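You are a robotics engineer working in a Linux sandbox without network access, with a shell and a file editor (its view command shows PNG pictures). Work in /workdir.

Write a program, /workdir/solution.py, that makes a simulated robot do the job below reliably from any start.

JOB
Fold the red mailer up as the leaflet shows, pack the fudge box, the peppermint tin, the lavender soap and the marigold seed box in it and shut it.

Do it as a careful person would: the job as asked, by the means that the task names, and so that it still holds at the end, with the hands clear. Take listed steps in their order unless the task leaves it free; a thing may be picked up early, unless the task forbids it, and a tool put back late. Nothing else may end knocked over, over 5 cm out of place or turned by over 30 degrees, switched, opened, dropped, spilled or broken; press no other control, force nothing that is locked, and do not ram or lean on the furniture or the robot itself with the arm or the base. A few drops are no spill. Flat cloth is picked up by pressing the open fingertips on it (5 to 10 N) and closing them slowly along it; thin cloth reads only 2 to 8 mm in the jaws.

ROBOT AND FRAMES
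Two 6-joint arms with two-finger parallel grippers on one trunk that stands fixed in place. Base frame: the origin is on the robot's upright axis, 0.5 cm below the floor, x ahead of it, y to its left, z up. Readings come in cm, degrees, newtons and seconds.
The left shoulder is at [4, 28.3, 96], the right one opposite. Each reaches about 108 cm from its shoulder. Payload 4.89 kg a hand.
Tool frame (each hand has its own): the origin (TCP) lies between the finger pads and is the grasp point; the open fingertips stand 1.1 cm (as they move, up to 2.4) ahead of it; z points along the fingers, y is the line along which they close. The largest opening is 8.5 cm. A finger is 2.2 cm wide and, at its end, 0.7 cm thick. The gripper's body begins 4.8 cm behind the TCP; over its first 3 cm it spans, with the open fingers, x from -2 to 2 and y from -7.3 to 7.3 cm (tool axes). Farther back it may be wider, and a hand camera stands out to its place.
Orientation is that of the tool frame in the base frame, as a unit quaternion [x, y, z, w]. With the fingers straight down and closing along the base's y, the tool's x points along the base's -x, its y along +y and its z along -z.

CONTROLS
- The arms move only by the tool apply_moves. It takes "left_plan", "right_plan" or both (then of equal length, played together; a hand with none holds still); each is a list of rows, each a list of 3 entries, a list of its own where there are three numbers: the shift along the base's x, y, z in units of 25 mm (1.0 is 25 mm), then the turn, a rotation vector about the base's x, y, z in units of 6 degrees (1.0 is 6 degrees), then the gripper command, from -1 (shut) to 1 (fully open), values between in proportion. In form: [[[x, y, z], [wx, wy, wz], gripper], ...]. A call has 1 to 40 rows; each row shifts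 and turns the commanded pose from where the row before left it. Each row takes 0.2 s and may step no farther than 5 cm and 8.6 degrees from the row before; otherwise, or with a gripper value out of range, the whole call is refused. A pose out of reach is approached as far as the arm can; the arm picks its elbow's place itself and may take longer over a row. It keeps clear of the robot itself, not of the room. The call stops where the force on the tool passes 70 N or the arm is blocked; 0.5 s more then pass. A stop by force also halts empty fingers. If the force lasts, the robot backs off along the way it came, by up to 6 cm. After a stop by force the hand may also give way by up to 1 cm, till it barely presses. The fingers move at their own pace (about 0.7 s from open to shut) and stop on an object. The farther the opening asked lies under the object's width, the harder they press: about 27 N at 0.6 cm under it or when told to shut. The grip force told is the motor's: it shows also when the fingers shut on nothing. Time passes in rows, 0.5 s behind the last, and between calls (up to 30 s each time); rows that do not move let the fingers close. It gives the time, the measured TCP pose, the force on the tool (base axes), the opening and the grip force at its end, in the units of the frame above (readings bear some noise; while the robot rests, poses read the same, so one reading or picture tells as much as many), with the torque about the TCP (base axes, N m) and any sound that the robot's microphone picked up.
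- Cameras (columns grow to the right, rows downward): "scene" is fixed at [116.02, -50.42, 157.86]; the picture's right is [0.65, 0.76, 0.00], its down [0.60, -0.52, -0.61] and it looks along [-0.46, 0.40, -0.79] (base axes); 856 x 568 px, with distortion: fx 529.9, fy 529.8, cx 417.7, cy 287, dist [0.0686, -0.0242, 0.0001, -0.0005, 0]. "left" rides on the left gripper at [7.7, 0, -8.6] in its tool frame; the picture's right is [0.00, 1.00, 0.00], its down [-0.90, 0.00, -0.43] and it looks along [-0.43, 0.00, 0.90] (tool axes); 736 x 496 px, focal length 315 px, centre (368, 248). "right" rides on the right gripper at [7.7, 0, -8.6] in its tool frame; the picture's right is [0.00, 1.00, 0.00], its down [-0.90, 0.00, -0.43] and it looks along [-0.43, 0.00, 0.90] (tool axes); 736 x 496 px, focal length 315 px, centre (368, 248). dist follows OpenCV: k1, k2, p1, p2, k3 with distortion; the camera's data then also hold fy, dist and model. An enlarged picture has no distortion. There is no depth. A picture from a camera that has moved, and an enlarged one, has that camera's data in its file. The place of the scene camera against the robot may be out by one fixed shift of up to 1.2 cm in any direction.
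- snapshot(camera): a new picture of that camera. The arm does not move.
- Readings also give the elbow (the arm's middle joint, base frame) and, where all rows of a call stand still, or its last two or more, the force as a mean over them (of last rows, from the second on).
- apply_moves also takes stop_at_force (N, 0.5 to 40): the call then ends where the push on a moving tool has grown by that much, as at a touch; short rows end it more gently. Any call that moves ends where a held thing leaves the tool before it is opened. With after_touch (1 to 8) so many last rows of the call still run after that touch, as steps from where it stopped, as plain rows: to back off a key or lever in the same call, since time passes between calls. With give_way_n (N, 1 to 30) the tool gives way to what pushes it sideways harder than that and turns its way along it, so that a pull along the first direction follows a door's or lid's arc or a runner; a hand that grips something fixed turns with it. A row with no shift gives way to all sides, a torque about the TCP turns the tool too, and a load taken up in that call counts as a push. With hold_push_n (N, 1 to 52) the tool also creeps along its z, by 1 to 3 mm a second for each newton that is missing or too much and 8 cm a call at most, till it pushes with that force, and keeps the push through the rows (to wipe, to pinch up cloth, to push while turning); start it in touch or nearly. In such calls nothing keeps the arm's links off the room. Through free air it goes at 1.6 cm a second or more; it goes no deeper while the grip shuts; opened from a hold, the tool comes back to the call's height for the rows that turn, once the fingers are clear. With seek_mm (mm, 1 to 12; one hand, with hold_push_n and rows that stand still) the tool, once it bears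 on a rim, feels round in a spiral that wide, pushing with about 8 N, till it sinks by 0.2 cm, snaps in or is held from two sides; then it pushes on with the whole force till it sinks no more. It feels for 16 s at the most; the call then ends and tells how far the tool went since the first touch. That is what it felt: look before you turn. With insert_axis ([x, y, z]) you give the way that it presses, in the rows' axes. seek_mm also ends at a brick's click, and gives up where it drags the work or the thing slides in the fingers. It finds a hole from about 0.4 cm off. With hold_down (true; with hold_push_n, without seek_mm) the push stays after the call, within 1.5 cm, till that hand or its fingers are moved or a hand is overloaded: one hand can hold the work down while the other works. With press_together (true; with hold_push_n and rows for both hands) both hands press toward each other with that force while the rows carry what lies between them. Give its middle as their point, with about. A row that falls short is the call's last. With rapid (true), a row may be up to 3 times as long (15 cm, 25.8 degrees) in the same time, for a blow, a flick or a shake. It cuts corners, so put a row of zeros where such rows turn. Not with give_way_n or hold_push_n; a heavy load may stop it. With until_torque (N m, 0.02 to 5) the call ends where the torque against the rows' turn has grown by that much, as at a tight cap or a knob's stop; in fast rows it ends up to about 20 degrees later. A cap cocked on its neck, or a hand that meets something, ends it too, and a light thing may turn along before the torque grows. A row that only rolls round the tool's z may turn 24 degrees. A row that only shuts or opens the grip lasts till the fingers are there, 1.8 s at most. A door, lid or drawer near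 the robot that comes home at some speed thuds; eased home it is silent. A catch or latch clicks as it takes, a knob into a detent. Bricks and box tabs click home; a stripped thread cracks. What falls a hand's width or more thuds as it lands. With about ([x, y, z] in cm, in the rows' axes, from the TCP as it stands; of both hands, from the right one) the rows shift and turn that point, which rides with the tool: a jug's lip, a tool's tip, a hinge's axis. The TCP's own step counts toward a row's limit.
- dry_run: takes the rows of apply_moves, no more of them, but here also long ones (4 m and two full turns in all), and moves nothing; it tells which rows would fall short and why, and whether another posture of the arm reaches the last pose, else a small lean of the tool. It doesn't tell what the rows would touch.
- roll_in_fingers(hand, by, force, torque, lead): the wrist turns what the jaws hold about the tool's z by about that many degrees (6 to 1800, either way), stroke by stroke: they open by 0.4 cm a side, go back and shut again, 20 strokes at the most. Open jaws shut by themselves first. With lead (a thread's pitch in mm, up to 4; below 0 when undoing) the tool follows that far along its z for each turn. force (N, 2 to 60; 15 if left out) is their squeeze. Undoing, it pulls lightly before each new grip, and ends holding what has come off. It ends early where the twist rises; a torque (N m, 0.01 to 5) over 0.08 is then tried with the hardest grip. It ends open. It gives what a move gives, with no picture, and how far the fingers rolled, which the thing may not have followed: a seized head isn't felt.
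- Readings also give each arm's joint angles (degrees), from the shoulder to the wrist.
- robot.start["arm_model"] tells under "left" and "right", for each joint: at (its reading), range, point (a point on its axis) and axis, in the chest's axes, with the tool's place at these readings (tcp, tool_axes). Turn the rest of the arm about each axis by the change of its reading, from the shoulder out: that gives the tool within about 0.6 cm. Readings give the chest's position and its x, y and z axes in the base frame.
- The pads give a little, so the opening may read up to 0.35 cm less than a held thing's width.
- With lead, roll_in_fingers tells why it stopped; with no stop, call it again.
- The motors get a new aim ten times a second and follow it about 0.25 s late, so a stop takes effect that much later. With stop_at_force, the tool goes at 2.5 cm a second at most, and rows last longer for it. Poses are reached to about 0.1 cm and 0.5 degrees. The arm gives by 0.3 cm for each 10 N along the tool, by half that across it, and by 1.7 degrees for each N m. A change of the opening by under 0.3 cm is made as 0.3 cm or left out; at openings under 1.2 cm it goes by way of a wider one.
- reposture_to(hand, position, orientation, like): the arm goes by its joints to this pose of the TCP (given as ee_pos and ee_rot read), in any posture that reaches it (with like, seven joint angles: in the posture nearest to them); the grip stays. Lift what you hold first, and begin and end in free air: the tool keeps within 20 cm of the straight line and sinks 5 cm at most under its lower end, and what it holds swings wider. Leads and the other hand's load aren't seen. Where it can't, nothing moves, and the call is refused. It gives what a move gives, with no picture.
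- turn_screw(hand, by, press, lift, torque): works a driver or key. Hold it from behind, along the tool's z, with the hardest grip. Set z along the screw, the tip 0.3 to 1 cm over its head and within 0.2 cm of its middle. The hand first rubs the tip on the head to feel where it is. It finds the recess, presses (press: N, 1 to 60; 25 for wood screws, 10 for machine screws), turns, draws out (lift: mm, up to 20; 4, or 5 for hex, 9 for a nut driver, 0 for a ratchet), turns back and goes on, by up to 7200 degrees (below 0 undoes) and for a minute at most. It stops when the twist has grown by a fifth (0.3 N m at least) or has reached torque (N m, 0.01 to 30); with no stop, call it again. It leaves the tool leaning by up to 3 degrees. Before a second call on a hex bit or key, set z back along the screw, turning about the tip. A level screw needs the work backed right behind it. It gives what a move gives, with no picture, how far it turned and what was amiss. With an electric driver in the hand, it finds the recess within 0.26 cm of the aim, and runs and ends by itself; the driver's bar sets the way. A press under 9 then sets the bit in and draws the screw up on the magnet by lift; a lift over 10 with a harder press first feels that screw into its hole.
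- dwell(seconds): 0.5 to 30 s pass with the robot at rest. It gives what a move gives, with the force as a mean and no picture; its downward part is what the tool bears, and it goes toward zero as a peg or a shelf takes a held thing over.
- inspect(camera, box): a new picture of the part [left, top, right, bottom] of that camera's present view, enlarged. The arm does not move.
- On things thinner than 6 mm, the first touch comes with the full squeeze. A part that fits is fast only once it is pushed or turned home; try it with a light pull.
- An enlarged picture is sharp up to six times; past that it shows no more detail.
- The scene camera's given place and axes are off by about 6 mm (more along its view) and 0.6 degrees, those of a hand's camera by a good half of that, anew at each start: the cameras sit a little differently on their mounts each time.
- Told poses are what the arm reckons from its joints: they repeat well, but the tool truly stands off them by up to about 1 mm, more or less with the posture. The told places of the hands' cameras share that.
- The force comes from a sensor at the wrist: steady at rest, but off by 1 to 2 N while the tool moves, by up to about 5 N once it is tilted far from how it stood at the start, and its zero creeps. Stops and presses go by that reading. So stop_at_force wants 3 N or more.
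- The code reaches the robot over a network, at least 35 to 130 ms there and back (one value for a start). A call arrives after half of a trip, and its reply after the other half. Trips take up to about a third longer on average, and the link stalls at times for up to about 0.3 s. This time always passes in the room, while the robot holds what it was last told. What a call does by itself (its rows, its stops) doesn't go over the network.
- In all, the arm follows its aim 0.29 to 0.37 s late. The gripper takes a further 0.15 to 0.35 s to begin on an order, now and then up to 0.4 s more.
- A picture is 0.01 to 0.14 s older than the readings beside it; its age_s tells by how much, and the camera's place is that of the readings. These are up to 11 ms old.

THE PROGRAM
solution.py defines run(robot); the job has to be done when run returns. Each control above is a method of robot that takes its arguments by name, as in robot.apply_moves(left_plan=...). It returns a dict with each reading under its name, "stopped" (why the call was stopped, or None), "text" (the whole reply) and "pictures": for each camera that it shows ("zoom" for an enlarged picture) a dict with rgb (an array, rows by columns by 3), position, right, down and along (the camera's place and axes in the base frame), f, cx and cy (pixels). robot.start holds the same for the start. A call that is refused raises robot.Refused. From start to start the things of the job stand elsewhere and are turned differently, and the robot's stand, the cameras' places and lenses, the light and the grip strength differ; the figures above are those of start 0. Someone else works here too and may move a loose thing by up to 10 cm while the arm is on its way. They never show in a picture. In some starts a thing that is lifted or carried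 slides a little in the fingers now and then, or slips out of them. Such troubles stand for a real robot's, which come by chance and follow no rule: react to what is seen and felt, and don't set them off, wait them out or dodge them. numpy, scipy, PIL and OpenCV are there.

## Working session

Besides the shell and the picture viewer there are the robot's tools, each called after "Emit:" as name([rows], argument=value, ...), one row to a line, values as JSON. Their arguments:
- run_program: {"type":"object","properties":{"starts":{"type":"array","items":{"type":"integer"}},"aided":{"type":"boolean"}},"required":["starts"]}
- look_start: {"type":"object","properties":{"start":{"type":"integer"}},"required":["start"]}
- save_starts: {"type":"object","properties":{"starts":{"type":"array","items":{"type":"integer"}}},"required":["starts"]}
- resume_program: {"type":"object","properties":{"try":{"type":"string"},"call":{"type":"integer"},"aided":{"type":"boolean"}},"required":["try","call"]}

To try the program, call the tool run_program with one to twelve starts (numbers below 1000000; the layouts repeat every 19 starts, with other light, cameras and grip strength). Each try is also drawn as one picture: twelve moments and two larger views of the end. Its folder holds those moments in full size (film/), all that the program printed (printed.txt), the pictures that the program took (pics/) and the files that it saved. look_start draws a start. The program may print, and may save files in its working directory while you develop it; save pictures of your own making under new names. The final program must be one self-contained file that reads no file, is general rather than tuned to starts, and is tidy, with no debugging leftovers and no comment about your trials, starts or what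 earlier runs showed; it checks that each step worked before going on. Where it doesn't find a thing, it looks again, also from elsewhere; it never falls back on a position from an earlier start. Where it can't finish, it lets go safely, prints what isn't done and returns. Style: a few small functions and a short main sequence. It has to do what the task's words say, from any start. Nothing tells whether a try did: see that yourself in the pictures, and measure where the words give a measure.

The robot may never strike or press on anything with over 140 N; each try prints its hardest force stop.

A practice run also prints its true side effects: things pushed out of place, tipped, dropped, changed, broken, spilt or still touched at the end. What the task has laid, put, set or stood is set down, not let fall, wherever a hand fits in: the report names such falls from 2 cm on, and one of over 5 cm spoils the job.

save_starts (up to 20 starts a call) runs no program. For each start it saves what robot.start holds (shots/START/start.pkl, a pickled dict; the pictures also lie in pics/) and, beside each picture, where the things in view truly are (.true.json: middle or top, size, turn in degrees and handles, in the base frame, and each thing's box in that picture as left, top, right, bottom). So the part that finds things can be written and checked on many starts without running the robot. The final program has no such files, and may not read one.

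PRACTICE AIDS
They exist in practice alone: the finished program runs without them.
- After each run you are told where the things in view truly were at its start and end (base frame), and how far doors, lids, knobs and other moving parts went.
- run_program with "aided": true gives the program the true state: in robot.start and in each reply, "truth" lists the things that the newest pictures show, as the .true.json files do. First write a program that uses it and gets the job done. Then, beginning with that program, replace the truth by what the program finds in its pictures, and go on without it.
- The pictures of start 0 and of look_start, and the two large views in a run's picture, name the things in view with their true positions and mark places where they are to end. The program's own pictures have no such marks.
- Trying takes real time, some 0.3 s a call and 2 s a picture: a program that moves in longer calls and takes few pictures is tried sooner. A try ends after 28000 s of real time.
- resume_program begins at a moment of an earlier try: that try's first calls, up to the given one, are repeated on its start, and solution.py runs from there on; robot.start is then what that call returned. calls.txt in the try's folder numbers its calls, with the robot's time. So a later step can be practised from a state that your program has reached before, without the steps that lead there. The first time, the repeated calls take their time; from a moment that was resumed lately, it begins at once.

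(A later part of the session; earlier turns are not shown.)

View /tmp/m.png

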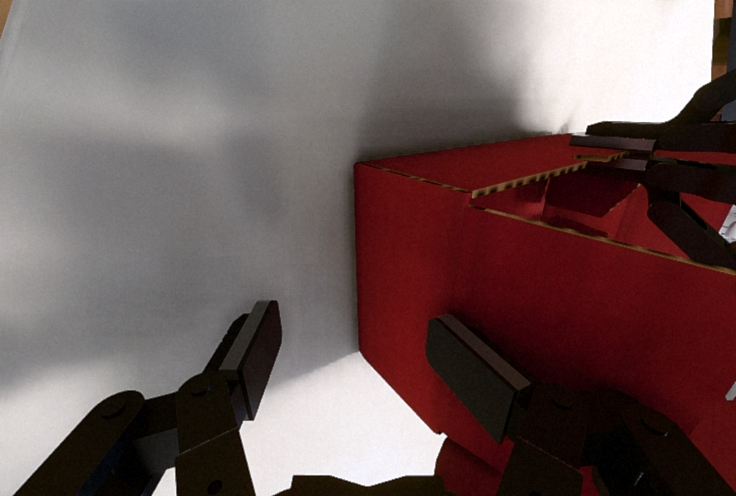

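```bash
cd /workdir; wc -l src/*; cat src/i_place.py
```

```text
  225 src/a_geom.py
   62 src/b_rig.py
   83 src/c_model.py
  188 src/d_vision.py
  114 src/e_things.py
  211 src/f_room.py
  327 src/g_poses.py
  218 src/h_goods.py
  239 src/i_place.py
  148 src/j_fold.py
   63 src/k_main.py
 1878 total
# ---------------------------------------------------------------- finding and moving the mailer

def survey(room):
    """Find the mailer, the leaflet, the table and the goods."""
    views = [room.view(camera, room.rig.robot.start) for camera in CAMERAS]
    for more in look_around(room):
        views += more
        mailer = find_blank(views, range(66, 84, 4))
        if mailer and fit_mailer(views, mailer, PANELS, height_doubt=5, calibrate=True) > 200:
            room.mailer, room.leaflet = mailer, find_leaflet(views, mailer.origin[2])
        if room.leaflet:
            break
    else:
        raise Trouble("the mailer or its leaflet was not found")
    room.table = map_table(views, room.mailer, room.leaflet)
    feel_table(room)
    for name in GOODS:
        if not sight(room, views, name):
            search(room, name)


def locate(room, views=None):
    """Measure the mailer's place anew; gives how far it was off."""
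    mailer, views = room.mailer, views or room.look()
    before, angles = mailer.panels()["floor"][0], mailer.angles
    steady = [name for name in PANELS if not angles.get("back") or name in ("floor", "front") or name[0] == "outer"
              or name[0] in ("top", "inner") and angles.get(("outer", name[1]), 0) in (0, 90)]
    rough = follow_mailer(views, mailer) if any(angles.values()) else find_blank(views, mailer.origin[2:]) or mailer
    elsewhere = Mailer(rough.origin, rough.yaw, angles)
    here, there = fit_mailer(views, mailer, steady, (0.8, 0.4)), fit_mailer(views, elsewhere, steady)
    if there > 1.1 * here + 20:
        mailer.origin, mailer.yaw = elsewhere.origin, elsewhere.yaw
    elif here < 15:
        raise Trouble("the mailer is not where it was expected")
    return norm(mailer.panels()["floor"][0] - before).max()


def feel_table(room):
    """Touch the blank to learn the table's height."""
    side = min(SIDES, key=lambda side: norm(arm_base(side) - room.mailer.origin))
    hand, touch = room.hand(side), tip(CARD * Z, overview(room, side).R)
    hand.travel(touch.raised(8))
    locate(room)
    hand.go(touch.raised(1.5))
    if not hand.go(touch.raised(-1.5), step=0.2, stop_at_force=4):
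        raise Trouble("the table was not felt")
    room.mailer.origin[2] += hand.measured.p[2] - touch.p[2]
    hand.go(touch.raised(5))


def overview(room, side, turn=0):
    """A pose from which a hand's camera looks down on the mailer from the side of its own arm."""
    camera = heading(bearing(room.mailer.inward(arm_base(side))) + turn)
    poses = [tip(distance * camera + vec(0, 2, 17), tool(camera)) for distance in range(10, 35, 4)]
    return poses[np.argmin(room.strain(side, stacked(map(room.mailer.world, poses))) + np.arange(len(poses)))]


def calibrate(room):
    """Measure the blank and the cameras' errors from several sides."""
    views = []
    for side in SIDES:
        rest(room, -side)
        for turn in (-50, 50):
            room.hand(side).travel(overview(room, side, turn))
            views += room.look(NAME[side])
    rest(room)
    locate(room)
    fit_mailer(views + room.look("scene"), room.mailer, PANELS, calibrate=True)


class Needs(NamedTuple):
    """What a stage asks of the mailer's place.

    `work` lists a working hand's side and poses with the other hand's holding pose, if any.
    The table has to bear the spots in `borne`; its edge must not run through those in `pried`.
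    """
    work: list
    borne: tuple = ()
    pried: tuple = ()


def work_cost(room, origins, axes, side, poses, hold):
    """The strain on the arms of one piece of work, for each of several places of the mailer."""
    placed = {k: Pose(origins + p @ axes.T, axes @ R, w)
              for k, each in ((side, poses), (-side, [hold])) if each[0] for p, R, w in [stacked(each)]}
    cost = sum(room.strain(k, each).max(1) for k, each in placed.items())
    return 2 * (cost + shortfall(arm_gap(placed).min(1) - 2.5) if hold else cost)


def drag_cost(room, origins, turn, side, grip):
    """The strain on an arm that pinches the mailer and slides it, for each of several places."""
    mailer, parts = room.mailer, np.linspace(0, 1, 2 + abs(turn) // 12)
    poses = stacked(Frame(mailer.origin, mailer.yaw + part * turn).world(grip) for part in parts)
    return 2 * room.strain(side, poses.shifted(parts[:, None] * (origins - mailer.origin))).max(1)


def best_place(room, needs):
    """Cost and frame of the place on the table that best meets these needs."""
    mailer, best = room.mailer, (1000, room.mailer)
    (side, _, grip), pinched = needs.work[0], mailer.angles.get("front", 0) > 50
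    borne, pried = np.array([*needs.borne, *PANELS["floor"][3]]), np.reshape(needs.pried, (-1, 3))
    body = mailer.inward(mailer.cloud())[::5]
    footprint = cKDTree(body[:, :2])
    for turn in sorted((turn for turn in range(-180, 180, 6) if abs(wrap(mailer.yaw + turn + 60)) < 90), key=abs):
        origins = mailer.origin + grid(np.arange(-30, 19, 2), np.arange(-30, 49, 2), [0])[:, None]
        axes = rot(Z, mailer.yaw + turn)
        cost = abs(turn) / 30 + norm(origins[:, 0] - mailer.origin) / 10
        cost += (cost > 0) * (2 if pinched else 8)
        cost += (norm(origins[:, 0, :2] - [56, 0]) / 12) ** 2 + (wrap(mailer.yaw + turn + 60) / 30) ** 2
        cost += shortfall(room.leaflet_gap(origins + body @ axes.T).min(1) - 4)
        cost += 2 * shortfall(room.table_gap(origins + borne @ axes.T) - 4).sum(1)
        cost += 2 * shortfall(abs(room.table_gap(origins + pried @ axes.T)) - 4).sum(1)
        for good in room.goods.values():
            cost += 2 * (footprint.query(((good.origin - origins[:, 0]) @ axes)[:, :2])[0] < 6)
        for work in needs.work:
            origins, cost = origins[cost < best[0]], cost[cost < best[0]]
            cost += work_cost(room, origins, axes, *work)
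        if pinched:
            cost += drag_cost(room, origins, turn, -side, grip)
        if (cost < best[0]).any():
            best = cost.min(), Frame(origins[cost.argmin(), 0], mailer.yaw + turn)
    return best


def lies_at(mailer, place):
    return norm((mailer.origin - place.origin)[:2]) < 1.3 and abs(wrap(mailer.yaw - place.yaw)) < 4


def slide_cost(room, frames):
    """For each frame, how near the mailer comes to the leaflet and to falling off the table."""
    body = room.mailer.inward(room.mailer.cloud())
    return np.array([4 * shortfall(room.leaflet_gap(frame.outward(body)).min() - 2.5)
                     + shortfall(room.table_gap(frame.outward(body.mean(0))) - 9) for frame in frames])


def slides(room, place):
    """Ways for the mailer to a place, as lists of frames: straight, or bowed to or from the leaflet."""
    mailer, pivot = room.mailer, vec(0, 5)
    start, end, turn = mailer.outward(pivot), place.outward(pivot), wrap(place.yaw - mailer.yaw)
    for bow in (0, -4, -8, 4):
        yield [Frame(start + part * (end - start) + bow * sin(180 * part) * room.leaflet.axes[:, 1]
                     - rot(Z, mailer.yaw + part * turn) @ pivot, mailer.yaw + part * turn)
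               for part in np.linspace(0, 1, 19)]


def swept(room, frames, needs):
    """The points that the mailer passes over, and those where the hands then come low."""
    body = room.mailer.inward(room.mailer.cloud())
    centres = np.vstack([arm_balls(side, stacked(map(frames[-1].world, poses)))[0] for side, poses, _ in needs.work])
    return np.vstack([frame.outward(body) for frame in frames] + [centres[centres[..., 2] < room.mailer.origin[2] + 5]])


def in_corner(frame, side, corner, camera, slack=0.2):
    """Shut fingertips on the table in a nook between the blank's side flap and ear, in the base frame."""
    point = frame.outward(corner * (vec(14.85, 6.9) + slack))
    home = (arm_base(side) - point) * [1, 1, 0]
    R = tool(frame.axes @ camera, home / norm(home) * np.clip(2.3 * (norm(home) - 84), 0, 30))
    return tip(point + abs(R[2, :2]) @ [1.1, 0.7] * Z, R)


def plan_push(room, place):
    """The frames through which the blank can be pushed towards a place, and each hand's nook and camera side."""
    plans = []
    for (rank, frames), swap, end in product(enumerate(slides(room, place)), SIDES, SIDES):
        cost, nooks, poses = slide_cost(room, frames), {}, {}
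        for side in SIDES:
            options = [(side, side * swap * vec(1, end), camera) for camera in (-Y, Y)]
            paths = [stacked([in_corner(frame, *option) for frame in frames]) for option in options]
            strains = [room.strain(side, path) for path in paths]
            k = np.argmin(np.sum(strains, 1))
            nooks[side], poses[side] = options[k], paths[k]
            cost += strains[k] + shortfall(room.table_gap(paths[k].p + 2.4 * paths[k].R[..., 2]) - 2)
        cost += shortfall(arm_gap(poses) - 4)
        count = (np.maximum.accumulate(cost) < 30).sum()
        # Each diagonal pair of nooks has the longer lever for one way of turning.
        weak = end * wrap(place.yaw - room.mailer.yaw) > 10
        total = cost[:count].max(initial=0) + cost.mean() + rank / 2 + 4 * weak - 10 * count
        plans.append((total, frames[:count], nooks))
    return min(plans, key=lambda plan: plan[0])[1:]


def push_along(room, frames, nooks):
    """Feel for the table in both nooks, and push the blank through the frames for as long as it keeps up."""
    def follow(way, slack, step):
        rig.move({side: [in_corner(frame, *nook, slack).raised(depth[side]) for frame in way]
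                  for side, nook in nooks.items()}, step=step)

    rig, mailer, depth = room.rig, room.mailer, dict.fromkeys(SIDES, -0.3)
    follow([mailer], 0.9, 0.6)
    depth = {side: room.hand(side).lag[2] - 0.37 for side in SIDES}
    follow([mailer], 0.2, 0.6)
    for part in np.array_split(frames, 1 + len(frames) // 7):
        follow(part, 0.2, 2)
        mailer.origin, mailer.yaw = part[-1].origin, part[-1].yaw
        if locate(room) > 3:
            break
    depth = dict.fromkeys(SIDES, 0.2)
    follow(part[-1:], 0.7, 2)
    rig.move({side: [rig.aim[side].raised(6)] for side in SIDES})


def push_blank(room, needs):
    """Slide the flat blank between the fingertips of both hands to a place that meets the needs."""
    for _ in range(8):
        place = best_place(room, needs)[1]
        if lies_at(room.mailer, place):
            clear_zone(room, swept(room, [room.mailer], needs))
            return
        frames, nooks = plan_push(room, place)
        if len(frames) < 2:
            raise Trouble("the blank is out of reach")
        clear_zone(room, swept(room, frames, needs))
        rest(room)
        for side, nook in nooks.items():
            room.hand(side, WORLD).travel(in_corner(room.mailer, *nook, 0.9).raised(3))
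        if locate(room) < 0.8:
            push_along(room, frames, nooks)
    raise Trouble("the blank could not be pushed into place")


def hold_at(room, needs):
    """Pinch a wall, slide the mailer to a place that meets the needs, and hold it down there."""
    side, _, grip = needs.work[0]
    holder, place = room.hand(-side), best_place(room, needs)[1]

    def best_slide():
        return min(slides(room, place), key=lambda frames: (
            slide_cost(room, frames) + room.strain(-side, stacked(frame.world(grip) for frame in frames))).sum())

    clear_zone(room, swept(room, best_slide(), needs))
    rest(room, side)
    holder.pinch(grip)
    room.rig.move({-side: [frame.world(grip) for frame in best_slide()[::3]]}, step=2, turn=4)
    room.mailer.origin, room.mailer.yaw = place.origin, place.yaw
    # A weak grip needs the table's help; a strong one would make the card judder on it.
    holder.go(grip.raised(-0.3 if holder.grip < 45 else 0))
    return holder
```

```bash
cd /workdir; cat src/b_rig.py
```

```text
class Rig:
    """Moves both arms and keeps the poses they were last told."""

    def __init__(self, robot):
        self.robot, self.reading, self.clicks, self.load = robot, robot.start, 0, None
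        self.aim = {side: self.measured(side) for side in SIDES}

    def read(self, side, what):
        return np.array(self.reading[f"{NAME[side]}_{what}"], float)

    def measured(self, side):
        return Pose(self.read(side, "ee_pos"), Rotation.from_quat(self.read(side, "ee_rot")).as_matrix(),
                    min(OPEN, float(self.read(side, "gripper_width"))))

    def take(self, reply):
        self.reading = reply
        self.clicks += sum(line.count("click") for line in reply["text"].splitlines() if line.startswith("heard"))
        if reply["stopped"]:
            self.stay()

    def stay(self):
        """After a stop, both arms go on from where they are."""
        self.aim = {side: self.measured(side).opened(self.aim[side].w) for side in SIDES}

    def wait(self, seconds):
        self.take(self.robot.dwell(seconds=seconds))

    def arrived(self, side):
        """Whether a hand is where it was told, but for the give of its arm."""
        return norm(self.measured(side).p - self.aim[side].p) < 2.5 + norm(self.read(side, "ft_force")) / 30

    def row(self, side, pose):
        last, self.aim[side] = self.aim[side], pose
        twist = Rotation.from_matrix(pose.R @ last.R.T).as_rotvec(degrees=True)
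        return [((pose.p - last.p) / 2.5).tolist(), (twist / 6).tolist(), float(np.clip(2 * pose.w / OPEN - 1, -1, 1))]

    def move(self, paths, step=3.5, turn=8, **options):
        """Move the hands along their paths together; tells whether a touch or a lost load ended the move."""
        todo = {side: subdivide(self.aim[side], paths.get(side, [self.aim[side]]), step, turn) for side in SIDES}
        moving = list(paths)
        while count := max(map(len, todo.values())):
            todo = {side: poses + poses[-1:] * (count - len(poses)) for side, poses in todo.items()}
            plans = {f"{NAME[side]}_plan": [self.row(side, pose) for pose in todo[side][:40]] for side in moving}
            self.take(self.robot.apply_moves(**plans, **options))
            stop = self.reading["stopped"]
            if not stop and all(map(self.arrived, moving)):
                todo = {side: poses[40:] for side, poses in todo.items()}
                continue
            self.stay()
            slipped = stop and "left the tool" in stop
            if slipped and not self.load:
                # A card that slides out between the pads ends a call too; both hands then go on as planned.
                done, moving = min(int(re.search(r"row (\d+)", stop)[1]), count - 1), SIDES
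                todo = {side: subdivide(self.aim[side], [poses[done]], min(step, 0.7), turn) + poses[done + 1:]
                        for side, poses in todo.items()}
            elif slipped or stop and "stop_at_force" in options:
                return True
            else:
                raise Trouble(f"an arm was held up: {stop or 'out of reach'}")
        return False
```

```bash
cd /workdir; cat src/g_poses.py
```

```text
# ---------------------------------------------------------------- poses on the mailer

def flat_press(point, camera, lean, w):
    """The edges of both open fingertips on the flat card."""
    return tip(point + CARD * Z, tool(camera, lean * camera), w, edge=camera)


def floor_press(s):
    return flat_press(vec(-3.5 * s, 3.5), Y, 25, 6)


def back_press(s):
    return flat_press(vec(5 * s, 10.8), s * X, 25, 5)


def side_press(s):
    return flat_press(vec(17.5 * s, 0), s * X, 25, 7.5)


def front_grip(s):
    return tip(vec(4.2 * s, -HALF_DEPTH, 3.6), tool(s * X, 12 * s * X))


def side_grip(s):
    return tip(vec(9 * s, -3, 3.5), tool(-Y, -15 * Y))


def top_press(s, x=9.0, y=-2.0):
    """The open jaws astride the top edge of a finished side wall."""
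    return tip(vec(x * s, y, WALL_TOP + 0.05), tool(-Y, 52 * s * X), 1.4, finger=-s * X)


class Flap(NamedTuple):
    """A panel that is pushed up from below at its free edge, by a hand with this camera side and lean."""
    hinge: np.ndarray
    outward: np.ndarray
    length: float
    camera: np.ndarray
    lean: float

    def point(self, angle, radius):
        """A point of the underside when the flap stands at an angle."""
        fold = rot(np.cross(self.outward, Z), angle)
        return self.hinge + CARD / 2 * Z + fold @ (radius * self.outward - CARD / 2 * Z)

    def corner(self, point, finger=1, yaw=0.0, roll=0.0, lean=0.0, depth=0.0):
        """The outer corner of one fingertip at a point, or `depth` past it."""
        along = np.cross(Z, self.outward)
        R = rot(along, lean) @ rot(Z, yaw) @ rot(self.outward, roll) @ tool(self.camera)
        return tip(point + 1.35 * finger * along + depth * R[:, 2], R, 1.3, -self.outward, finger * along, 0.7)

    def push(self, angle, depth=2.0):
        """The fingers behind the flap, overlapping it by `depth`."""
        if angle < 90 - self.lean:
            return self.corner(self.point(angle, self.length), lean=self.lean, depth=depth)
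        return self.corner(self.point(angle, self.length - depth), lean=self.lean)


def front_flap(s):
    return Flap(vec(3.5 * s, -HALF_DEPTH), -Y, 6.25, -Y, 25)


def back_flap(s):
    return Flap(vec(3.5 * s, HALF_DEPTH), Y, 22.8, -Y, 12)


def side_flap(s):
    return Flap(vec(HALF_WIDTH * s, 0), s * X, 12.82, s * X, 20)


def floor_tilt(s, angle):
    """Pinching the front wall, with the floor tilted up about the back crease."""
    pose = tip(vec(4.5 * s, -HALF_DEPTH, 3.4), tool(s * X)).swung(vec(0, -HALF_DEPTH, CARD / 2), X, 2 + 0.4 * angle)
    return pose.swung(vec(0, HALF_DEPTH, CARD / 2), -X, angle)


def from_side(s, x, y, z=3.0, turn=0.0):
    """The shut fingertips at a point, coming low from one side."""
    return tip(vec(s * x, y, z), rot(Z, -s * turn) @ tool(-Y, 50 * s * X))


def ear_push(s, end, angle):
    """The fingertips behind the front (end -1) or back (end +1) ear."""
    radius = np.interp(angle, [-58, -30, 15], [6.1, 4.4, 4])
    turn = np.interp(angle, [0, 135], [0, 30]) if end > 0 else 0
    return from_side(s, 9 + radius * cos(angle), end * (5.83 - radius * sin(angle)), 2.6, turn)


def astride_side(s, x, z, w, lean=0.0):
    """The jaws astride a side wall, with the inner fingertip at x and z."""
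    return tip(vec(s * x, -0.3, z), tool(-Y, s * lean * X), w, finger=-s * X)


def behind_side(s, angle, radius):
    x, z = HALF_WIDTH + 1.2 + radius * cos(angle), max(CARD / 2 + radius * sin(angle), 4.1)
    return astride_side(s, x, z, 4.3, np.interp(angle, [20, 65], [35, 15]))


def inner_push(s, slant):
    """The inner fingertip on a side's inner half, always at one spot, as it would curl up if it slid."""
    x, z = 8.55 - 3.9 * sin(slant), 6.5 - 3.9 * cos(slant)
    return astride_side(s, x, z, max(10.1 - x, 3.4), np.interp(slant, [30, 90], [0, 20]))


def beside_wing(s, x, y, z=12.3):
    return tip(vec(s * x, y, z), tool(s * X, 55 * s * X), 5.5)


def wing_push(s, angle, back=7.5):
    """The front finger folds a wing while the other one, at y = back, stays behind the lid."""
    point = vec(s * WING_HINGE, HALF_DEPTH, 12.3) + rot(Z, -s * angle) @ vec(3.7 * s, CARD / 2)
    w = min(back - point[1], 6) if angle > 80 else 5.5
    return tip(point, tool(s * X, 55 * s * X), w, edge=Z, finger=-Y)


def on_lid(angle, radius, lift=0.0, x=-3.5):
    """A point on the lid, which stands upright at 0 and is shut at 90; near the holding hand, lest the mailer turn."""
    return LID_HINGE + rot(X, angle) @ vec(x, lift, radius)


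def tuck_pinch(angle):
    crease = on_lid(0, LID_LENGTH, x=2)
    return tip(crease + 2 * Z, tool(X)).swung(crease, X, angle)


def lid_cup(lid, tuck):
    """One finger on the tuck flap and one behind the lid, which hold them at these angles."""
    front = on_lid(lid, LID_LENGTH) + rot(X, lid + tuck) @ vec(0, CARD / 2, 3)
    span = on_lid(lid, LID_LENGTH - 3, CARD / 2) - front
    return tip(front, tool(X, min(20, -bearing(span[1:])) * Y), norm(span), finger=-Y)


def lid_press(lid, w=6.5):
    return tip(on_lid(lid, 8, CARD / 2), tool(X, -20 * Y), w, finger=Y)


# ---------------------------------------------------------------- strokes of the working hand

def pry(hand, flap, squeeze):
    """Lift a flat flap by the friction of one fingertip on its edge, and slip the other one under it."""
    def at_edge(out, z, finger=1, yaw=13, roll=0):
        return flap.corner(flap.point(0, flap.length + out) + z * Z, finger, yaw, roll)

    hand.approach(at_edge(1.2, 6))
    hand.go(at_edge(1, 1))
    lag, force = hand.lag, hand.force
    # Where the flap juts out over the table's edge, nothing is felt and the fingers start lower.
    for depth in (0.25, 0.55, 0.85):
        hand.go(at_edge(0.8, -depth), step=0.4)
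        if (hand.force - force)[2] > 1.5:
            break
    flap = flap._replace(hinge=flap.hinge + ((hand.lag - lag)[2] - depth) * Z)
    hand.go(at_edge(0.8, -0.03), at_edge(-0.4, -0.03), step=0.3)
    flap = flap._replace(hinge=flap.hinge + ((hand.lag - lag) @ flap.outward - 0.4) * flap.outward)
    hand.go(at_edge(-squeeze, -0.03), at_edge(-squeeze, 0.62, roll=14.3), step=0.6, turn=5)
    radius = flap.length - squeeze
    under = [flap.corner(flap.point(np.degrees(np.arcsin(z / radius)), radius), -1, -13 * (1 - part), 14.3 * (1 - part),
                         flap.lean * part, 0.55) for z, part in ((1, 0.3), (1.6, 0.7), (2.2, 1))]
    hand.go(at_edge(-squeeze, 0.62, 1, 0, 14.3), at_edge(-squeeze, -0.03, -1, -13, 14.3), *under, step=0.6, turn=5)
    flap = flap._replace(hinge=flap.hinge * [1, 1, 0])
    hand.go(*(flap.corner(flap.point(angle, radius), lean=flap.lean, depth=0.55)
              for angle in range(10, 46, 5) if radius * sin(angle) > 2.4), step=2.5)
    return flap


def get_under(hand, flap, angle, squeeze=0.3):
    """Bring the fingers under a flap that stands at an angle, and raise it to 45 degrees at least."""
    if angle < 12:
        return pry(hand, flap, squeeze)
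    start = np.clip(angle - 18, 12, 55)
    hand.approach(flap.push(start, 0).shifted(2 * flap.outward))
    hand.go(*(flap.push(each, 1) for each in np.linspace(start, max(start, 45), 4)))
    return flap


def fold_front(hand, angle=0):
    """Fold the front wall so far over that it springs back upright."""
    flap = get_under(hand, front_flap(hand.side), angle)
    hand.go(flap.push(55, 1.2), *(flap.push(each, 1.6) for each in (70, 85, 100, 115, 128, 141)), step=1.5)
    hand.bear(flap.push(154, 1.5))
    hand.go(*(flap.push(each, 1.6) for each in (140, 120, 100, 80, 66)), flap.push(55, -5), step=2)


def fold_back(hand, angle=30, peak=157):
    """Fold the back wall, with the lid as its lever, so far over that it springs back upright."""
    flap = get_under(hand, back_flap(hand.side), angle)
    hand.go(*map(flap.push, range(60, 111, 10)), step=4)
    hand.go(flap.push(120, 5), flap.push(130, 9), flap.push(134, 14), flap.push(136, 17.8), step=3)
    hand.bear(flap.push(peak, 17.8))
    hand.go(flap.push(130, 17), flap.push(115, 9), *map(flap.push, (100, 90, 80, 70)), flap.push(70, -4), step=4)


def fold_ear(hand, end):
    s = hand.side
    gate, behind = from_side(s, 17, 0), ear_push(s, end, -58)
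    hand.approach(gate.raised(2))
    hand.go(behind.shifted(4 * s * X), behind)
    hand.go(*(ear_push(s, end, angle) for angle in (-30, -5, 15, 35, 55, 75, 90, 105, 120, 140)), step=1.6)
    hand.wait(4)
    hand.go(*(ear_push(s, end, angle) for angle in (120, 105, 90, 75, 60, 45)), gate.raised(2), step=2)


def right_back(hand):
    """Nudge the back wall by its lid, from behind and from the front, till it stands just short of upright."""
    s, gate = hand.side, from_side(hand.side, 17, 0, 15)
    hand.approach(gate)
    hand.go(from_side(s, 17, 15.5, 15), from_side(s, 7.3, 15.5, 14))
    hand.go(from_side(s, 7.3, 9, 11.7), from_side(s, 7.3, 5.85, 11.7), step=1.5)
    hand.wait(2)
    hand.go(from_side(s, 7.3, 10, 11.7), from_side(s, 17, 10, 15), gate, from_side(s, 7.3, 1.5, 11.7))
    hand.go(from_side(s, 7.3, 4.85, 11.7), step=0.7)
    hand.go(from_side(s, 7.3, 1.5, 11.7), gate.raised(3))


def raise_side(hand, angle=0):
    """Set a side's foot crease, so that its flap stands slanting."""
    flap = get_under(hand, side_flap(hand.side), angle, 0.22)
    hand.go(flap.push(55, 1), flap.push(65, 1.6), flap.push(75), flap.push(92), step=2)
    hand.wait(2)
    hand.go(*map(flap.push, (75, 60, 45, 35)), flap.push(35, -3), step=3)


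def roll_side(hand):
    """Push a side upright, roll its inner half down over the ears and squeeze the two halves together."""
    s = hand.side
    hand.approach(behind_side(s, 22, 15))
    hand.go(behind_side(s, 20, 11.7), *(behind_side(s, angle, 11) for angle in (35, 50, 65, 80, 90)), step=2)
    # The first of the two top creases is set at a short lever, so that the second one later drives the tabs down.
    opening = np.linspace((10.5, 11.1, 4.3, 15), (8.4, 10.3, 7.5, 35), 9)
    over = ((x, z, 7.5, 35) for x, z in ((9, 8), (8.2, 7.4), (7.9, 6.85), (7.9, 6.2)))
    hand.go(*(astride_side(s, *at) for at in (*opening, *over)), step=0.5)
    hand.wait(4)
    # While the outer finger props the wall, the inner one comes clear of the card, so that its tip straightens.
    anew = np.linspace((5.65, 10.2, 6.6, 52), (5.15, 8.4, 5.5, 35), 4)
    hand.go(astride_side(s, 8.2, 7.4, 7.5, 35), astride_side(s, *anew[0]), step=0.7)
    hand.go(*(astride_side(s, *at) for at in anew[1:]), step=0.5, turn=3)
    if hand.go(*(inner_push(s, slant) for slant in range(90, 19, -10)), step=0.5, stop_at_force=30):
        raise Trouble("the side's inner half caught on something")
    together = ((6.4, 1.5, 3.4), (6.4, 0.6, 3.4), (7.5, 0.6, 2.1), (8.3, 0.85, 1.25), (9, 0.95, 0))
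    hand.go(*(astride_side(s, *at) for at in together), step=0.3)
    hand.expect(3, patience=40)
    hand.wait(4)
    hand.go(astride_side(s, 7.5, 1.5, 3))
    hand.go(astride_side(s, 7.5, 9, 3))


def seat_tabs(hand, spots=(8.85, 8.6)):
    hand.approach(top_press(hand.side, spots[0], 0).raised(2.5))
    for x in spots:
        pose = top_press(hand.side, x, 0)
        hand.go(pose.raised(1), pose.raised(-1.3), step=0.7)
        hand.go(pose.raised(1), step=0.8)
    hand.go(pose.raised(4))


def fold_wing(hand):
    s = hand.side
    hand.approach(beside_wing(s, 17, 0))
    hand.go(beside_wing(s, 17, 11.5), beside_wing(s, 12, 11.5, 11.4))
    hand.go(*(wing_push(s, angle) for angle in (-15, 0, 20, 45, 70, 90)), step=1.2)
    hand.go(wing_push(s, 110, 7.3), wing_push(s, 125, 6.3), wing_push(s, 164, 5.85), step=0.6)
    hand.wait(3)
    hand.go(wing_push(s, 125, 6.5), wing_push(s, 105, 7.3), wing_push(s, 85), wing_push(s, 60), beside_wing(s, 17, 3),
            step=1.2)


def fold_tuck(hand):
    hand.approach(tuck_pinch(0).backed(5).opened(7))
    hand.go(tuck_pinch(0).opened(7))
    hand.go(tuck_pinch(0))
    hand.go(*map(tuck_pinch, np.linspace(0, 82, 13)))
    hand.wait(3)
    hand.go(*map(tuck_pinch, np.linspace(82, 48, 7)))
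    hand.go(tuck_pinch(48).opened(3))
    hand.go(tuck_pinch(48).opened(3).backed(5))


def lift_lid(hand):
    """Push a half-open lid so far back that it stands upright again."""
    def under(angle, radius):
        return tip(on_lid(angle, radius), tool(X, -45 * Y))

    hand.approach(under(78, 18))
    hand.go(under(86, 16), under(84, 11), *(under(angle, 9.5) for angle in range(60, -41, -20)), step=1.2)
    hand.wait(3)
    hand.go(under(0, 9.5), under(35, 11), under(35, 11).backed(8), step=2)


def close_lid(hand, angle=0):
    """Lower the lid with its tuck flap bent in behind the front wall, and press it home."""
    angle = min(angle, 45)
    hand.approach(lid_cup(angle - 8, 40).raised(5))
    hand.go(lid_cup(angle - 8, 40), lid_cup(angle, 52))
    if hand.go(*(lid_cup(lid, 65) for lid in np.linspace(angle, 50, 6)[1:]), step=0.5, stop_at_force=16):
        raise Trouble("a wing of the lid caught on a wall")
    hand.go(*(lid_cup(51, tuck) for tuck in (75, 85, 95, 105, 115, 122)), step=0.7, turn=4)
    hand.go(lid_cup(61, 120), lid_cup(68, 113), step=0.7, turn=4)
    for lid, w in ((73, 3.9), (75, 4.7), (77, 5.6), (79, 6.5)):  # Opened at once, the jaws would let the lid rise.
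        hand.go(lid_press(lid, w), turn=4)
    if hand.go(lid_press(86), step=0.5, stop_at_force=18):
        raise Trouble("the tuck flap caught on the front wall")
    hand.go(lid_press(94), step=0.5)
    hand.wait(3)
    hand.go(lid_press(90).raised(1), step=0.3)
    hand.go(lid_press(90).raised(10))


class Rehearsal:
    """Stands in for a hand, and notes the poses of strokes without moving."""
    lag = force = np.zeros(3)

    def __init__(self, side, *strokes):
        self.side, self.poses = side, []
        for stroke in strokes:
            stroke(self)

    def go(self, *path, **_):
        self.poses += path

    approach = bear = go

    def wait(self, *_, **__):
        pass

    expect = wait
```

```bash
cd /workdir; cat src/j_fold.py src/k_main.py
```

```text
# ---------------------------------------------------------------- stages of the folding

def measure(room, expected):
    """Note the angles of creases as the pictures show them."""
    if expected:
        mailer, views = room.mailer, room.look()
        mailer.angles.update(expected)
        locate(room, views)
        for name in expected:
            mailer.angles[name] = fold_angle(views, mailer, name, room.leaflet)


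def work(side, hold, *strokes):
    """An entry for Needs.work, with only those poses that differ clearly."""
    poses = Rehearsal(side, *strokes).poses
    distinct = {(*np.round(pose.backed(24).p / 3), *np.round(4 * pose.R[:, 0])): pose for pose in poses}
    return side, list(distinct.values()), hold


def front_stage(room):
    angle = room.mailer.angles.get("front", 0)
    needs = min((Needs([work(s, floor_press(-s), fold_front)], (vec(0, 12),), (vec(3.5 * s, -13),)) for s in SIDES),
                key=lambda needs: best_place(room, needs)[0])
    if angle < 12:
        room.work_spot = best_place(room, back_needs(-1))[1].origin
        push_blank(room, needs)
        calibrate(room)
    s, _, press = needs.work[0]
    room.hand(-s).press(press)
    fold_front(room.hand(s), angle)
    room.mailer.angles.update({("front ear", k): EARS_BENT_OUT for k in SIDES})
    room.hand(-s).release()


def back_needs(s):
    tilts = [floor_tilt(s, angle) for angle in (0, 35, 70)]
    return Needs([(-s, [back_press(-s), side_press(-s)], tilts[0]), (s, tilts, back_press(-s)),
                  (-s, [back_press(-s).raised(14)], tilts[1]), work(s, side_press(-s), fold_back)],
                 (vec(-18 * s, 0), vec(0, 14)))


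def crease_back(room, hand, holder):
    """Start the back crease by tilting the floor up, so that the lid comes off the table."""
    s = hand.side
    hand.go(floor_tilt(s, 0).raised(0.1))
    holder.press(back_press(-s))
    hand.go(*(floor_tilt(s, angle) for angle in np.linspace(0, 70, 9)))
    hand.wait(2)
    hand.go(*(floor_tilt(s, angle) for angle in np.linspace(70, 36, 5)))
    holder.release()
    holder.go(back_press(-s).raised(14))
    hand.go(*(floor_tilt(s, angle) for angle in np.linspace(36, 0, 5)))
    hand.expect(1)
    measure(room, {"back": 33})
    if room.mailer.angles["back"] < 18:
        raise Trouble("the back crease did not give")


def back_stage(room):
    mailer = room.mailer
    s = min(SIDES, key=lambda s: best_place(room, back_needs(s))[0])
    hand, holder = hold_at(room, back_needs(s)), room.hand(-s)
    if mailer.angles.get("back", 0) < 40:
        crease_back(room, hand, holder)
    holder.press(side_press(-s))
    hand.unpinch()
    for peak in (157, 163):
        fold_back(hand, mailer.angles["back"], peak)
        mailer.angles.update({("back ear", k): EARS_BENT_OUT for k in SIDES})
        rest(room, s)
        measure(room, {"back": 90})
        if not 18 <= mailer.angles["back"] < 87:
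            break
    holder.release()


def ear_stage(room, s):
    strokes = [partial(fold_ear, end=end) for end, name in ((1, "back ear"), (-1, "front ear"))
               if room.mailer.angles[name, s] < 66] or [right_back]
    holder = hold_at(room, Needs([work(s, front_grip(-s), *strokes)]))
    for stroke in strokes:
        stroke(room.hand(s))
    holder.unpinch()


def raise_stage(room, s):
    holder = hold_at(room, Needs([work(s, front_grip(-s), raise_side)], pried=(vec(23 * s, 0),)))
    raise_side(room.hand(s), room.mailer.angles.get(("outer", s), 0))
    holder.unpinch()


def roll_stage(room, s):
    hand, angles = room.hand(s), room.mailer.angles
    rolled = {"back": 90, **{(name, s): 90 for name in ("outer", "top", "inner", "front ear", "back ear")}}
    if ("inner", s) in angles:
        measure(room, {("outer", s): 51})
        angles.update(rolled if angles["outer", s] > 75 else {})
    grip, strokes = (side_grip(-s), []) if ("inner", -s) in angles else (front_grip(-s), [right_back])
    holder = hold_at(room, Needs([work(s, grip, *strokes, roll_side, seat_tabs)]))
    if strokes:
        right_back(hand)
        angles["back"] = 88
    try:
        roll_side(hand)
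        angles.update(rolled)
        seat_tabs(hand)
        if room.rig.clicks < 2:
            seat_tabs(hand, (9.1, 8.75))
        if room.rig.clicks < 2:
            raise Trouble("the tabs did not click home")
    except Trouble:
        # A side that is not locked mostly springs open and stays bent like a hook.
        angles.update({("outer", s): 51, ("top", s): 45, ("inner", s): 45})
        raise
    room.rig.clicks = 0
    holder.unpinch()


def wing_stage(room, s):
    holder = hold_at(room, Needs([work(s, side_grip(-s), fold_wing)]))
    fold_wing(room.hand(s))
    holder.unpinch()


def lid_stage(room, stroke):
    """Work on the lid, at a place where the mailer can be packed as well."""
    packing = [pose for s in SIDES for pose in way_in(Good("any", vec(0, 0)), s)]
    needs = Needs([(1, packing[:1], side_grip(-1)), work(1, top_press(-1), fold_tuck, close_lid),
                   (1, packing, None), (-1, packing, None)], (vec(0, -10),))
    if not lies_at(room.mailer, best_place(room, needs)[1]):
        hold_at(room, needs).unpinch()
    room.hand(-1).press(top_press(-1))
    stroke(room.hand(1))
    room.hand(-1).release()


def shut(room):
    angles = room.mailer.angles
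    if angles.get("lid", 90) < 20:  # An earlier try did not get the wings in.
        for s in SIDES:
            wing_stage(room, s)
    elif angles.get("lid", 90) < 70:  # Or not the tuck flap.
        lid_stage(room, lift_lid)
        rest(room)
        measure(room, {"lid": 0, "tuck": 42})
    lid_stage(room, partial(close_lid, angle=angles.get("lid", 0)))


# ---------------------------------------------------------------- the job

def stages():
    """Title, action and, for each crease that is checked after it, the usual and the least angle."""
    walls = {"back": (87, 60), "front": (87, 57)}
    yield "finding the things", survey, {}
    yield "the front wall", front_stage, {"front": (90, 66)}
    yield "the back wall", back_stage, walls
    for s in (-1, 1):
        ears = {("back ear", s): (84, 57), ("front ear", s): (84, 57)}
        yield f"the {NAME[s]} ears", partial(ear_stage, s=s), {**ears, **walls}
    for s in SIDES:
        yield f"raising the {NAME[s]} side", partial(raise_stage, s=s), {("outer", s): (48, 36)}
    for s in SIDES:
        yield f"locking the {NAME[s]} side", partial(roll_stage, s=s), {}
    for s in SIDES:
        yield f"the {NAME[s]} lid wing", partial(wing_stage, s=s), {("wing", s): (90, 69)}
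    yield "the tuck flap", partial(lid_stage, stroke=fold_tuck), {"tuck": (45, 24)}
    for name, s in zip(GOODS, (-1, -1, 1, 1)):
        yield f"packing the {name}", partial(pack, name=name, s=s), {}
    yield "shutting the lid", shut, {"tuck": (90, 0), "lid": (90, 81)}


def let_go(room):
    """Put back what a hand carries, and take the hands off the mailer."""
    if load := room.rig.load:
        set_down(room, load.good, [load.grasp.raised(1.5), load.grasp])
    for hand in sorted((room.hand(side, WORLD) for side in SIDES), key=lambda hand: hand.grip):
        if hand.aim.p[2] < 105:
            pose = hand.measured.opened(min(OPEN, hand.measured.w + 2))
            hand.go(pose)
            with suppress(Trouble):
                hand.go(pose.backed(6), step=2)
    rest(room)


def carry_out(room, action, folds):
    """Do a stage, and do it again if it did not work; gives what was wrong at the last try, if anything."""
    wrong = None
    for _ in range(4):
        try:
            if wrong:
                let_go(room)
                measure(room, {name: room.mailer.angles.get(name, 0) for name in folds})
            action(room)
            rest(room)
            measure(room, {name: usual for name, (usual, _) in folds.items()})
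            if all(room.mailer.angles[name] >= least for name, (_, least) in folds.items()):
                return None
            wrong = "a fold did not stay"
        except (Trouble, room.rig.robot.Refused) as trouble:
            wrong = trouble
    return wrong


def run(robot):
    room, todo = Room(robot), list(stages())
    for done, (_, action, folds) in enumerate(todo):
        if wrong := carry_out(room, action, folds):
            print(f"Stopped because {wrong}. Not done: {', '.join(title for title, _, _ in todo[done:])}.")
            with suppress(Trouble, robot.Refused):
                let_go(room)
            return
```

```bash
cd /workdir; cat src/f_room.py; cat my/build.py
```

```text
# ---------------------------------------------------------------- the room

WORLD = Frame(vec(0, 0), 0)
CAMERAS = ("scene", "left", "right")


class Room:
    """The robot, and what it knows of the table and the things on it."""

    def __init__(self, robot):
        self.rig = Rig(robot)
        self.errors = {camera: np.zeros(6) for camera in CAMERAS}
        self.mailer = self.leaflet = self.table = self.work_spot = None
        self.goods = {}
        self.rests = {side: resting_pose(side, robot.start["pictures"]["scene"]["position"]) for side in SIDES}

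    def view(self, camera, reply):
        return View(camera, reply["pictures"][camera], self.errors[camera], self.rig.aim)

    def look(self, *cameras):
        return [self.view(camera, self.rig.robot.snapshot(camera=camera)) for camera in cameras or CAMERAS]

    def hand(self, side, frame=None):
        return Hand(self, side, frame or self.mailer)

    def table_gap(self, points):
        """How far inside the table's edge these points lie."""
        return read_pixels(self.table.T + 50, points[None] - vec(MAP_X[0], MAP_Y[0]))[0] - 50

    def leaflet_gap(self, points):
        local, slope = self.leaflet.inward(points), on_leaflet([0], [1])[0]
        return norm(local - np.clip(local[..., :1], -21, 21) * X - np.clip(local @ slope, 0, 30)[..., None] * slope)

    def strain(self, side, poses):
        """For each pose, how near it brings the arm to its limits and to the leaflet."""
        centres, radii, spare = arm_balls(side, poses)
        if self.leaflet is None:
            return shortfall(spare - 5)
        return shortfall(spare - 5) + shortfall((self.leaflet_gap(centres) - radii).min(-1) - 4)

    def crowding(self, side, poses, skip=None):
        """For each pose, how near it brings the arm and its load to the other arm and the things."""
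        centres, radii, _ = arm_balls(side, poses)
        cost = shortfall(arm_gap({side: poses, -side: self.rig.aim[-side]}) - 3)
        if self.mailer:
            things = [self.mailer] + [good for name, good in self.goods.items() if name != skip]
            tree = cKDTree(np.vstack([thing.cloud() for thing in things]))
            heights = centres[..., 2] - self.mailer.origin[2]
            gaps = np.minimum(tree.query(centres, distance_upper_bound=9)[0], heights + 1.5)
            cost += shortfall(gaps - radii - 2).sum(-1)
            if self.rig.load:
                cost += 3 * shortfall(tree.query(poses.p)[0] - 6.5) + shortfall(self.table_gap(poses.p) - 5) / 10
        return cost


def unwound(side, pose):
    """A pose as place, lean and the camera's bearing, counted so that the wrist doesn't wind up."""
    back = -pose.R[:, 2]
    lean = heading(bearing(back)) * np.degrees(np.arccos(min(back[2], 1)))
    camera = bearing(rot(np.cross(lean, Z)) @ pose.R[:, 0])
    home = bearing(pose.p - arm_base(side)) + 180 - 12 * side
    return np.r_[pose.p, lean, home + wrap(camera - home)]


def route(room, side, goal):
    """The clearest of several ways through free air to a pose."""
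    start, end = unwound(side, room.rig.aim[side]), unwound(side, goal)
    ways, (low, high) = [], sorted([start[2], end[2]])
    heights = [low, high] + [low + rise for rise in (4, 9, 15, 22, 30)]
    for height, detour in product(heights, (0 * X, 15 * X, -15 * X, 15 * Y, -15 * Y)):
        first, last = start.copy(), end.copy()
        first[2], last[2] = np.maximum([start[2], end[2]], height)
        stops = [start, first, (first + last) / 2 + np.r_[detour, 0, 0, 0, 0], last, end]
        way = [Pose(q[:3], tool(heading(q[6]), q[3:6]), room.rig.aim[side].w if b is first else goal.w)
               for a, b in zip(stops, stops[1:])
               for q in np.linspace(a, b, 1 + int(np.ceil(max(norm((b - a)[:3]) / 3, norm((b - a)[3:]) / 7))))[1:]]
        ways.append(way + [goal])

    def cost(way):
        poses = stacked(way)
        return len(way) + ((room.strain(side, poses) + room.crowding(side, poses)) ** 2).sum()

    return min(ways, key=cost)


class Hand:
    """One hand, with its poses given in some frame."""

    def __init__(self, room, side, frame):
        self.room, self.rig, self.side, self.frame = room, room.rig, side, frame

    @property
    def aim(self):
        return self.frame.local(self.rig.aim[self.side])

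    @property
    def measured(self):
        return self.frame.local(self.rig.measured(self.side))

    @property
    def lag(self):
        return self.measured.p - self.aim.p

    @property
    def force(self):
        return self.rig.read(self.side, "ft_force") @ self.frame.axes

    @property
    def grip(self):
        return self.rig.read(self.side, "grasp_force")

    def holds(self, force=0.5):
        """Whether the jaws press with more than this force; a faint reading is taken several times."""
        readings = [self.grip]
        while len(readings) < 4 and abs(readings[0] - force) < 0.8:
            self.wait(0.5)
            readings.append(self.grip)
        return np.mean(readings) > force

    def go(self, *path, **options):
        return self.rig.move({self.side: [self.frame.world(pose) for pose in path]}, **options)

    def travel(self, goal):
        """Go through free air, where the hand's true pose also puts right any drift of its aim."""
        self.rig.move({self.side: route(self.room, self.side, self.frame.world(goal))})
        self.wait(0.5)
        self.rig.aim[self.side] = self.rig.measured(self.side).opened(goal.w)

    def approach(self, goal):
        """Travel to a pose near the mailer and, unless the other hand has hold of it, look where it is now."""
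        for _ in range(3):
            self.travel(goal)
            if self.rig.aim[-self.side].w < CARD or locate(self.room) < 1.5:
                return
        raise Trouble("the mailer does not stay in its place")

    def wait(self, seconds):
        self.rig.wait(seconds)

    def press(self, pose):
        """Hold the card down at this pose, by the give of the arm."""
        self.approach(pose.raised(4))
        self.go(pose.raised(1.2))
        self.go(pose.raised(-1.3), step=0.7)

    def release(self):
        pose = self.aim
        self.go(pose.raised(1), pose.raised(4).opened(pose.w + 0.6), step=0.8)

    def expect(self, layers, patience=2):
        """Check that, within so many seconds, the jaws close on these layers of card."""
        for _ in range(patience):
            if abs(self.measured.w - layers * CARD - 0.05) < 0.25:
                return
            self.wait(1)
        raise Trouble(f"the jaws read {self.measured.w} cm on {layers} layers of card")

    def pinch(self, pose):
        """Take the front wall or a finished side wall between the pads."""
        layers, opening = (1, 6) if abs(pose.p[0]) < 7 else (3, 3.5)
        self.approach(pose.backed(6).opened(opening))
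        self.go(pose.opened(opening), step=2)
        self.go(pose)
        self.expect(layers)
        self.room.mailer.angles["front"] = 90

    def unpinch(self):
        pose = self.aim.opened(3.5)
        self.go(pose)
        self.go(pose.backed(5))

    def bear(self, pose):
        """Bear down on a wall till it has given way to this pose, and stay there while its crease sets."""
        for _ in range(20):
            way = pose.p - self.measured.p
            self.go(pose.shifted(way * min(1, 2 / norm(way) - 1)))
            self.wait(1)
            if self.measured.p[2] < pose.p[2] + 0.1:
                break
        self.wait(2)


def lookout(side, x, y, camera, lean):
    """A pose high over the table."""
    return Pose(vec(x, -side * y, 114), tool(heading(-side * camera), lean * heading(-side * camera)), OPEN)


def resting_pose(side, eye):
    """The lookout for an idle hand that hides the least of the table from the scene camera."""
    rays = grid(range(35, 100, 4), range(-30, 25, 4), [75]) - eye
    return min((lookout(side, *at) for at in ((52, 44, 105, 15), (38, 46, 120, 15), (60, 56, 95, 20))),
               key=lambda pose: round(hides(side, pose, eye, rays).mean(), 1))


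def rest(room, *sides):
    """Send hands to their resting poses, the higher one first."""
    for side in sorted(sides or SIDES, key=lambda side: -room.rig.aim[side].p[2]):
        if norm(room.rig.aim[side].p - room.rests[side].p) > 1:
            room.hand(side, WORLD).travel(room.rests[side])


def look_around(room):
    """Pictures from one pair of lookouts after another."""
    rest(room)
    yield room.look()
    for at in ((68, 24, 160, 0), (42, 52, 205, 0), (38, 20, 180, -10)):
        for side in SIDES:
            room.hand(side, WORLD).travel(lookout(side, *at))
        yield room.look()


"""build.py [final] [upto=K] [resume=RUN:START:K] [extra=FILE]"""
import sys,glob,base64,zlib,pickle
o=dict(a.split('=') if '=' in a else (a,1) for a in sys.argv[1:])
s=''.join(open(f).read() for f in sorted(glob.glob('/workdir/src/[a-z]_*.py')))
if 'extra' in o: s+=open(o['extra']).read()
if 'final' not in o:
    w=open('/workdir/my/wrap.py').read().replace('_UPTO = 99',f"_UPTO = {o.get('upto',99)}")
    if 'resume' in o:
        r,st,k=o['resume'].split(':'); f=glob.glob(f'/workdir/runs/{int(r):03d}_start{st}/state_{k}.pkl')[0]; b=open(f,'rb').read()
        w=w.replace('_RESUME = None',f"_RESUME = _pk.loads(_zl.decompress(_b64.b64decode({base64.b64encode(zlib.compress(b))!r})))")
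        print(f.split('/')[3],'call',pickle.loads(b)['n'])
    s+=w
compile(s,'solution.py','exec'); open('/workdir/solution.py','w').write(s); print(s.count('\n'),'lines')
```

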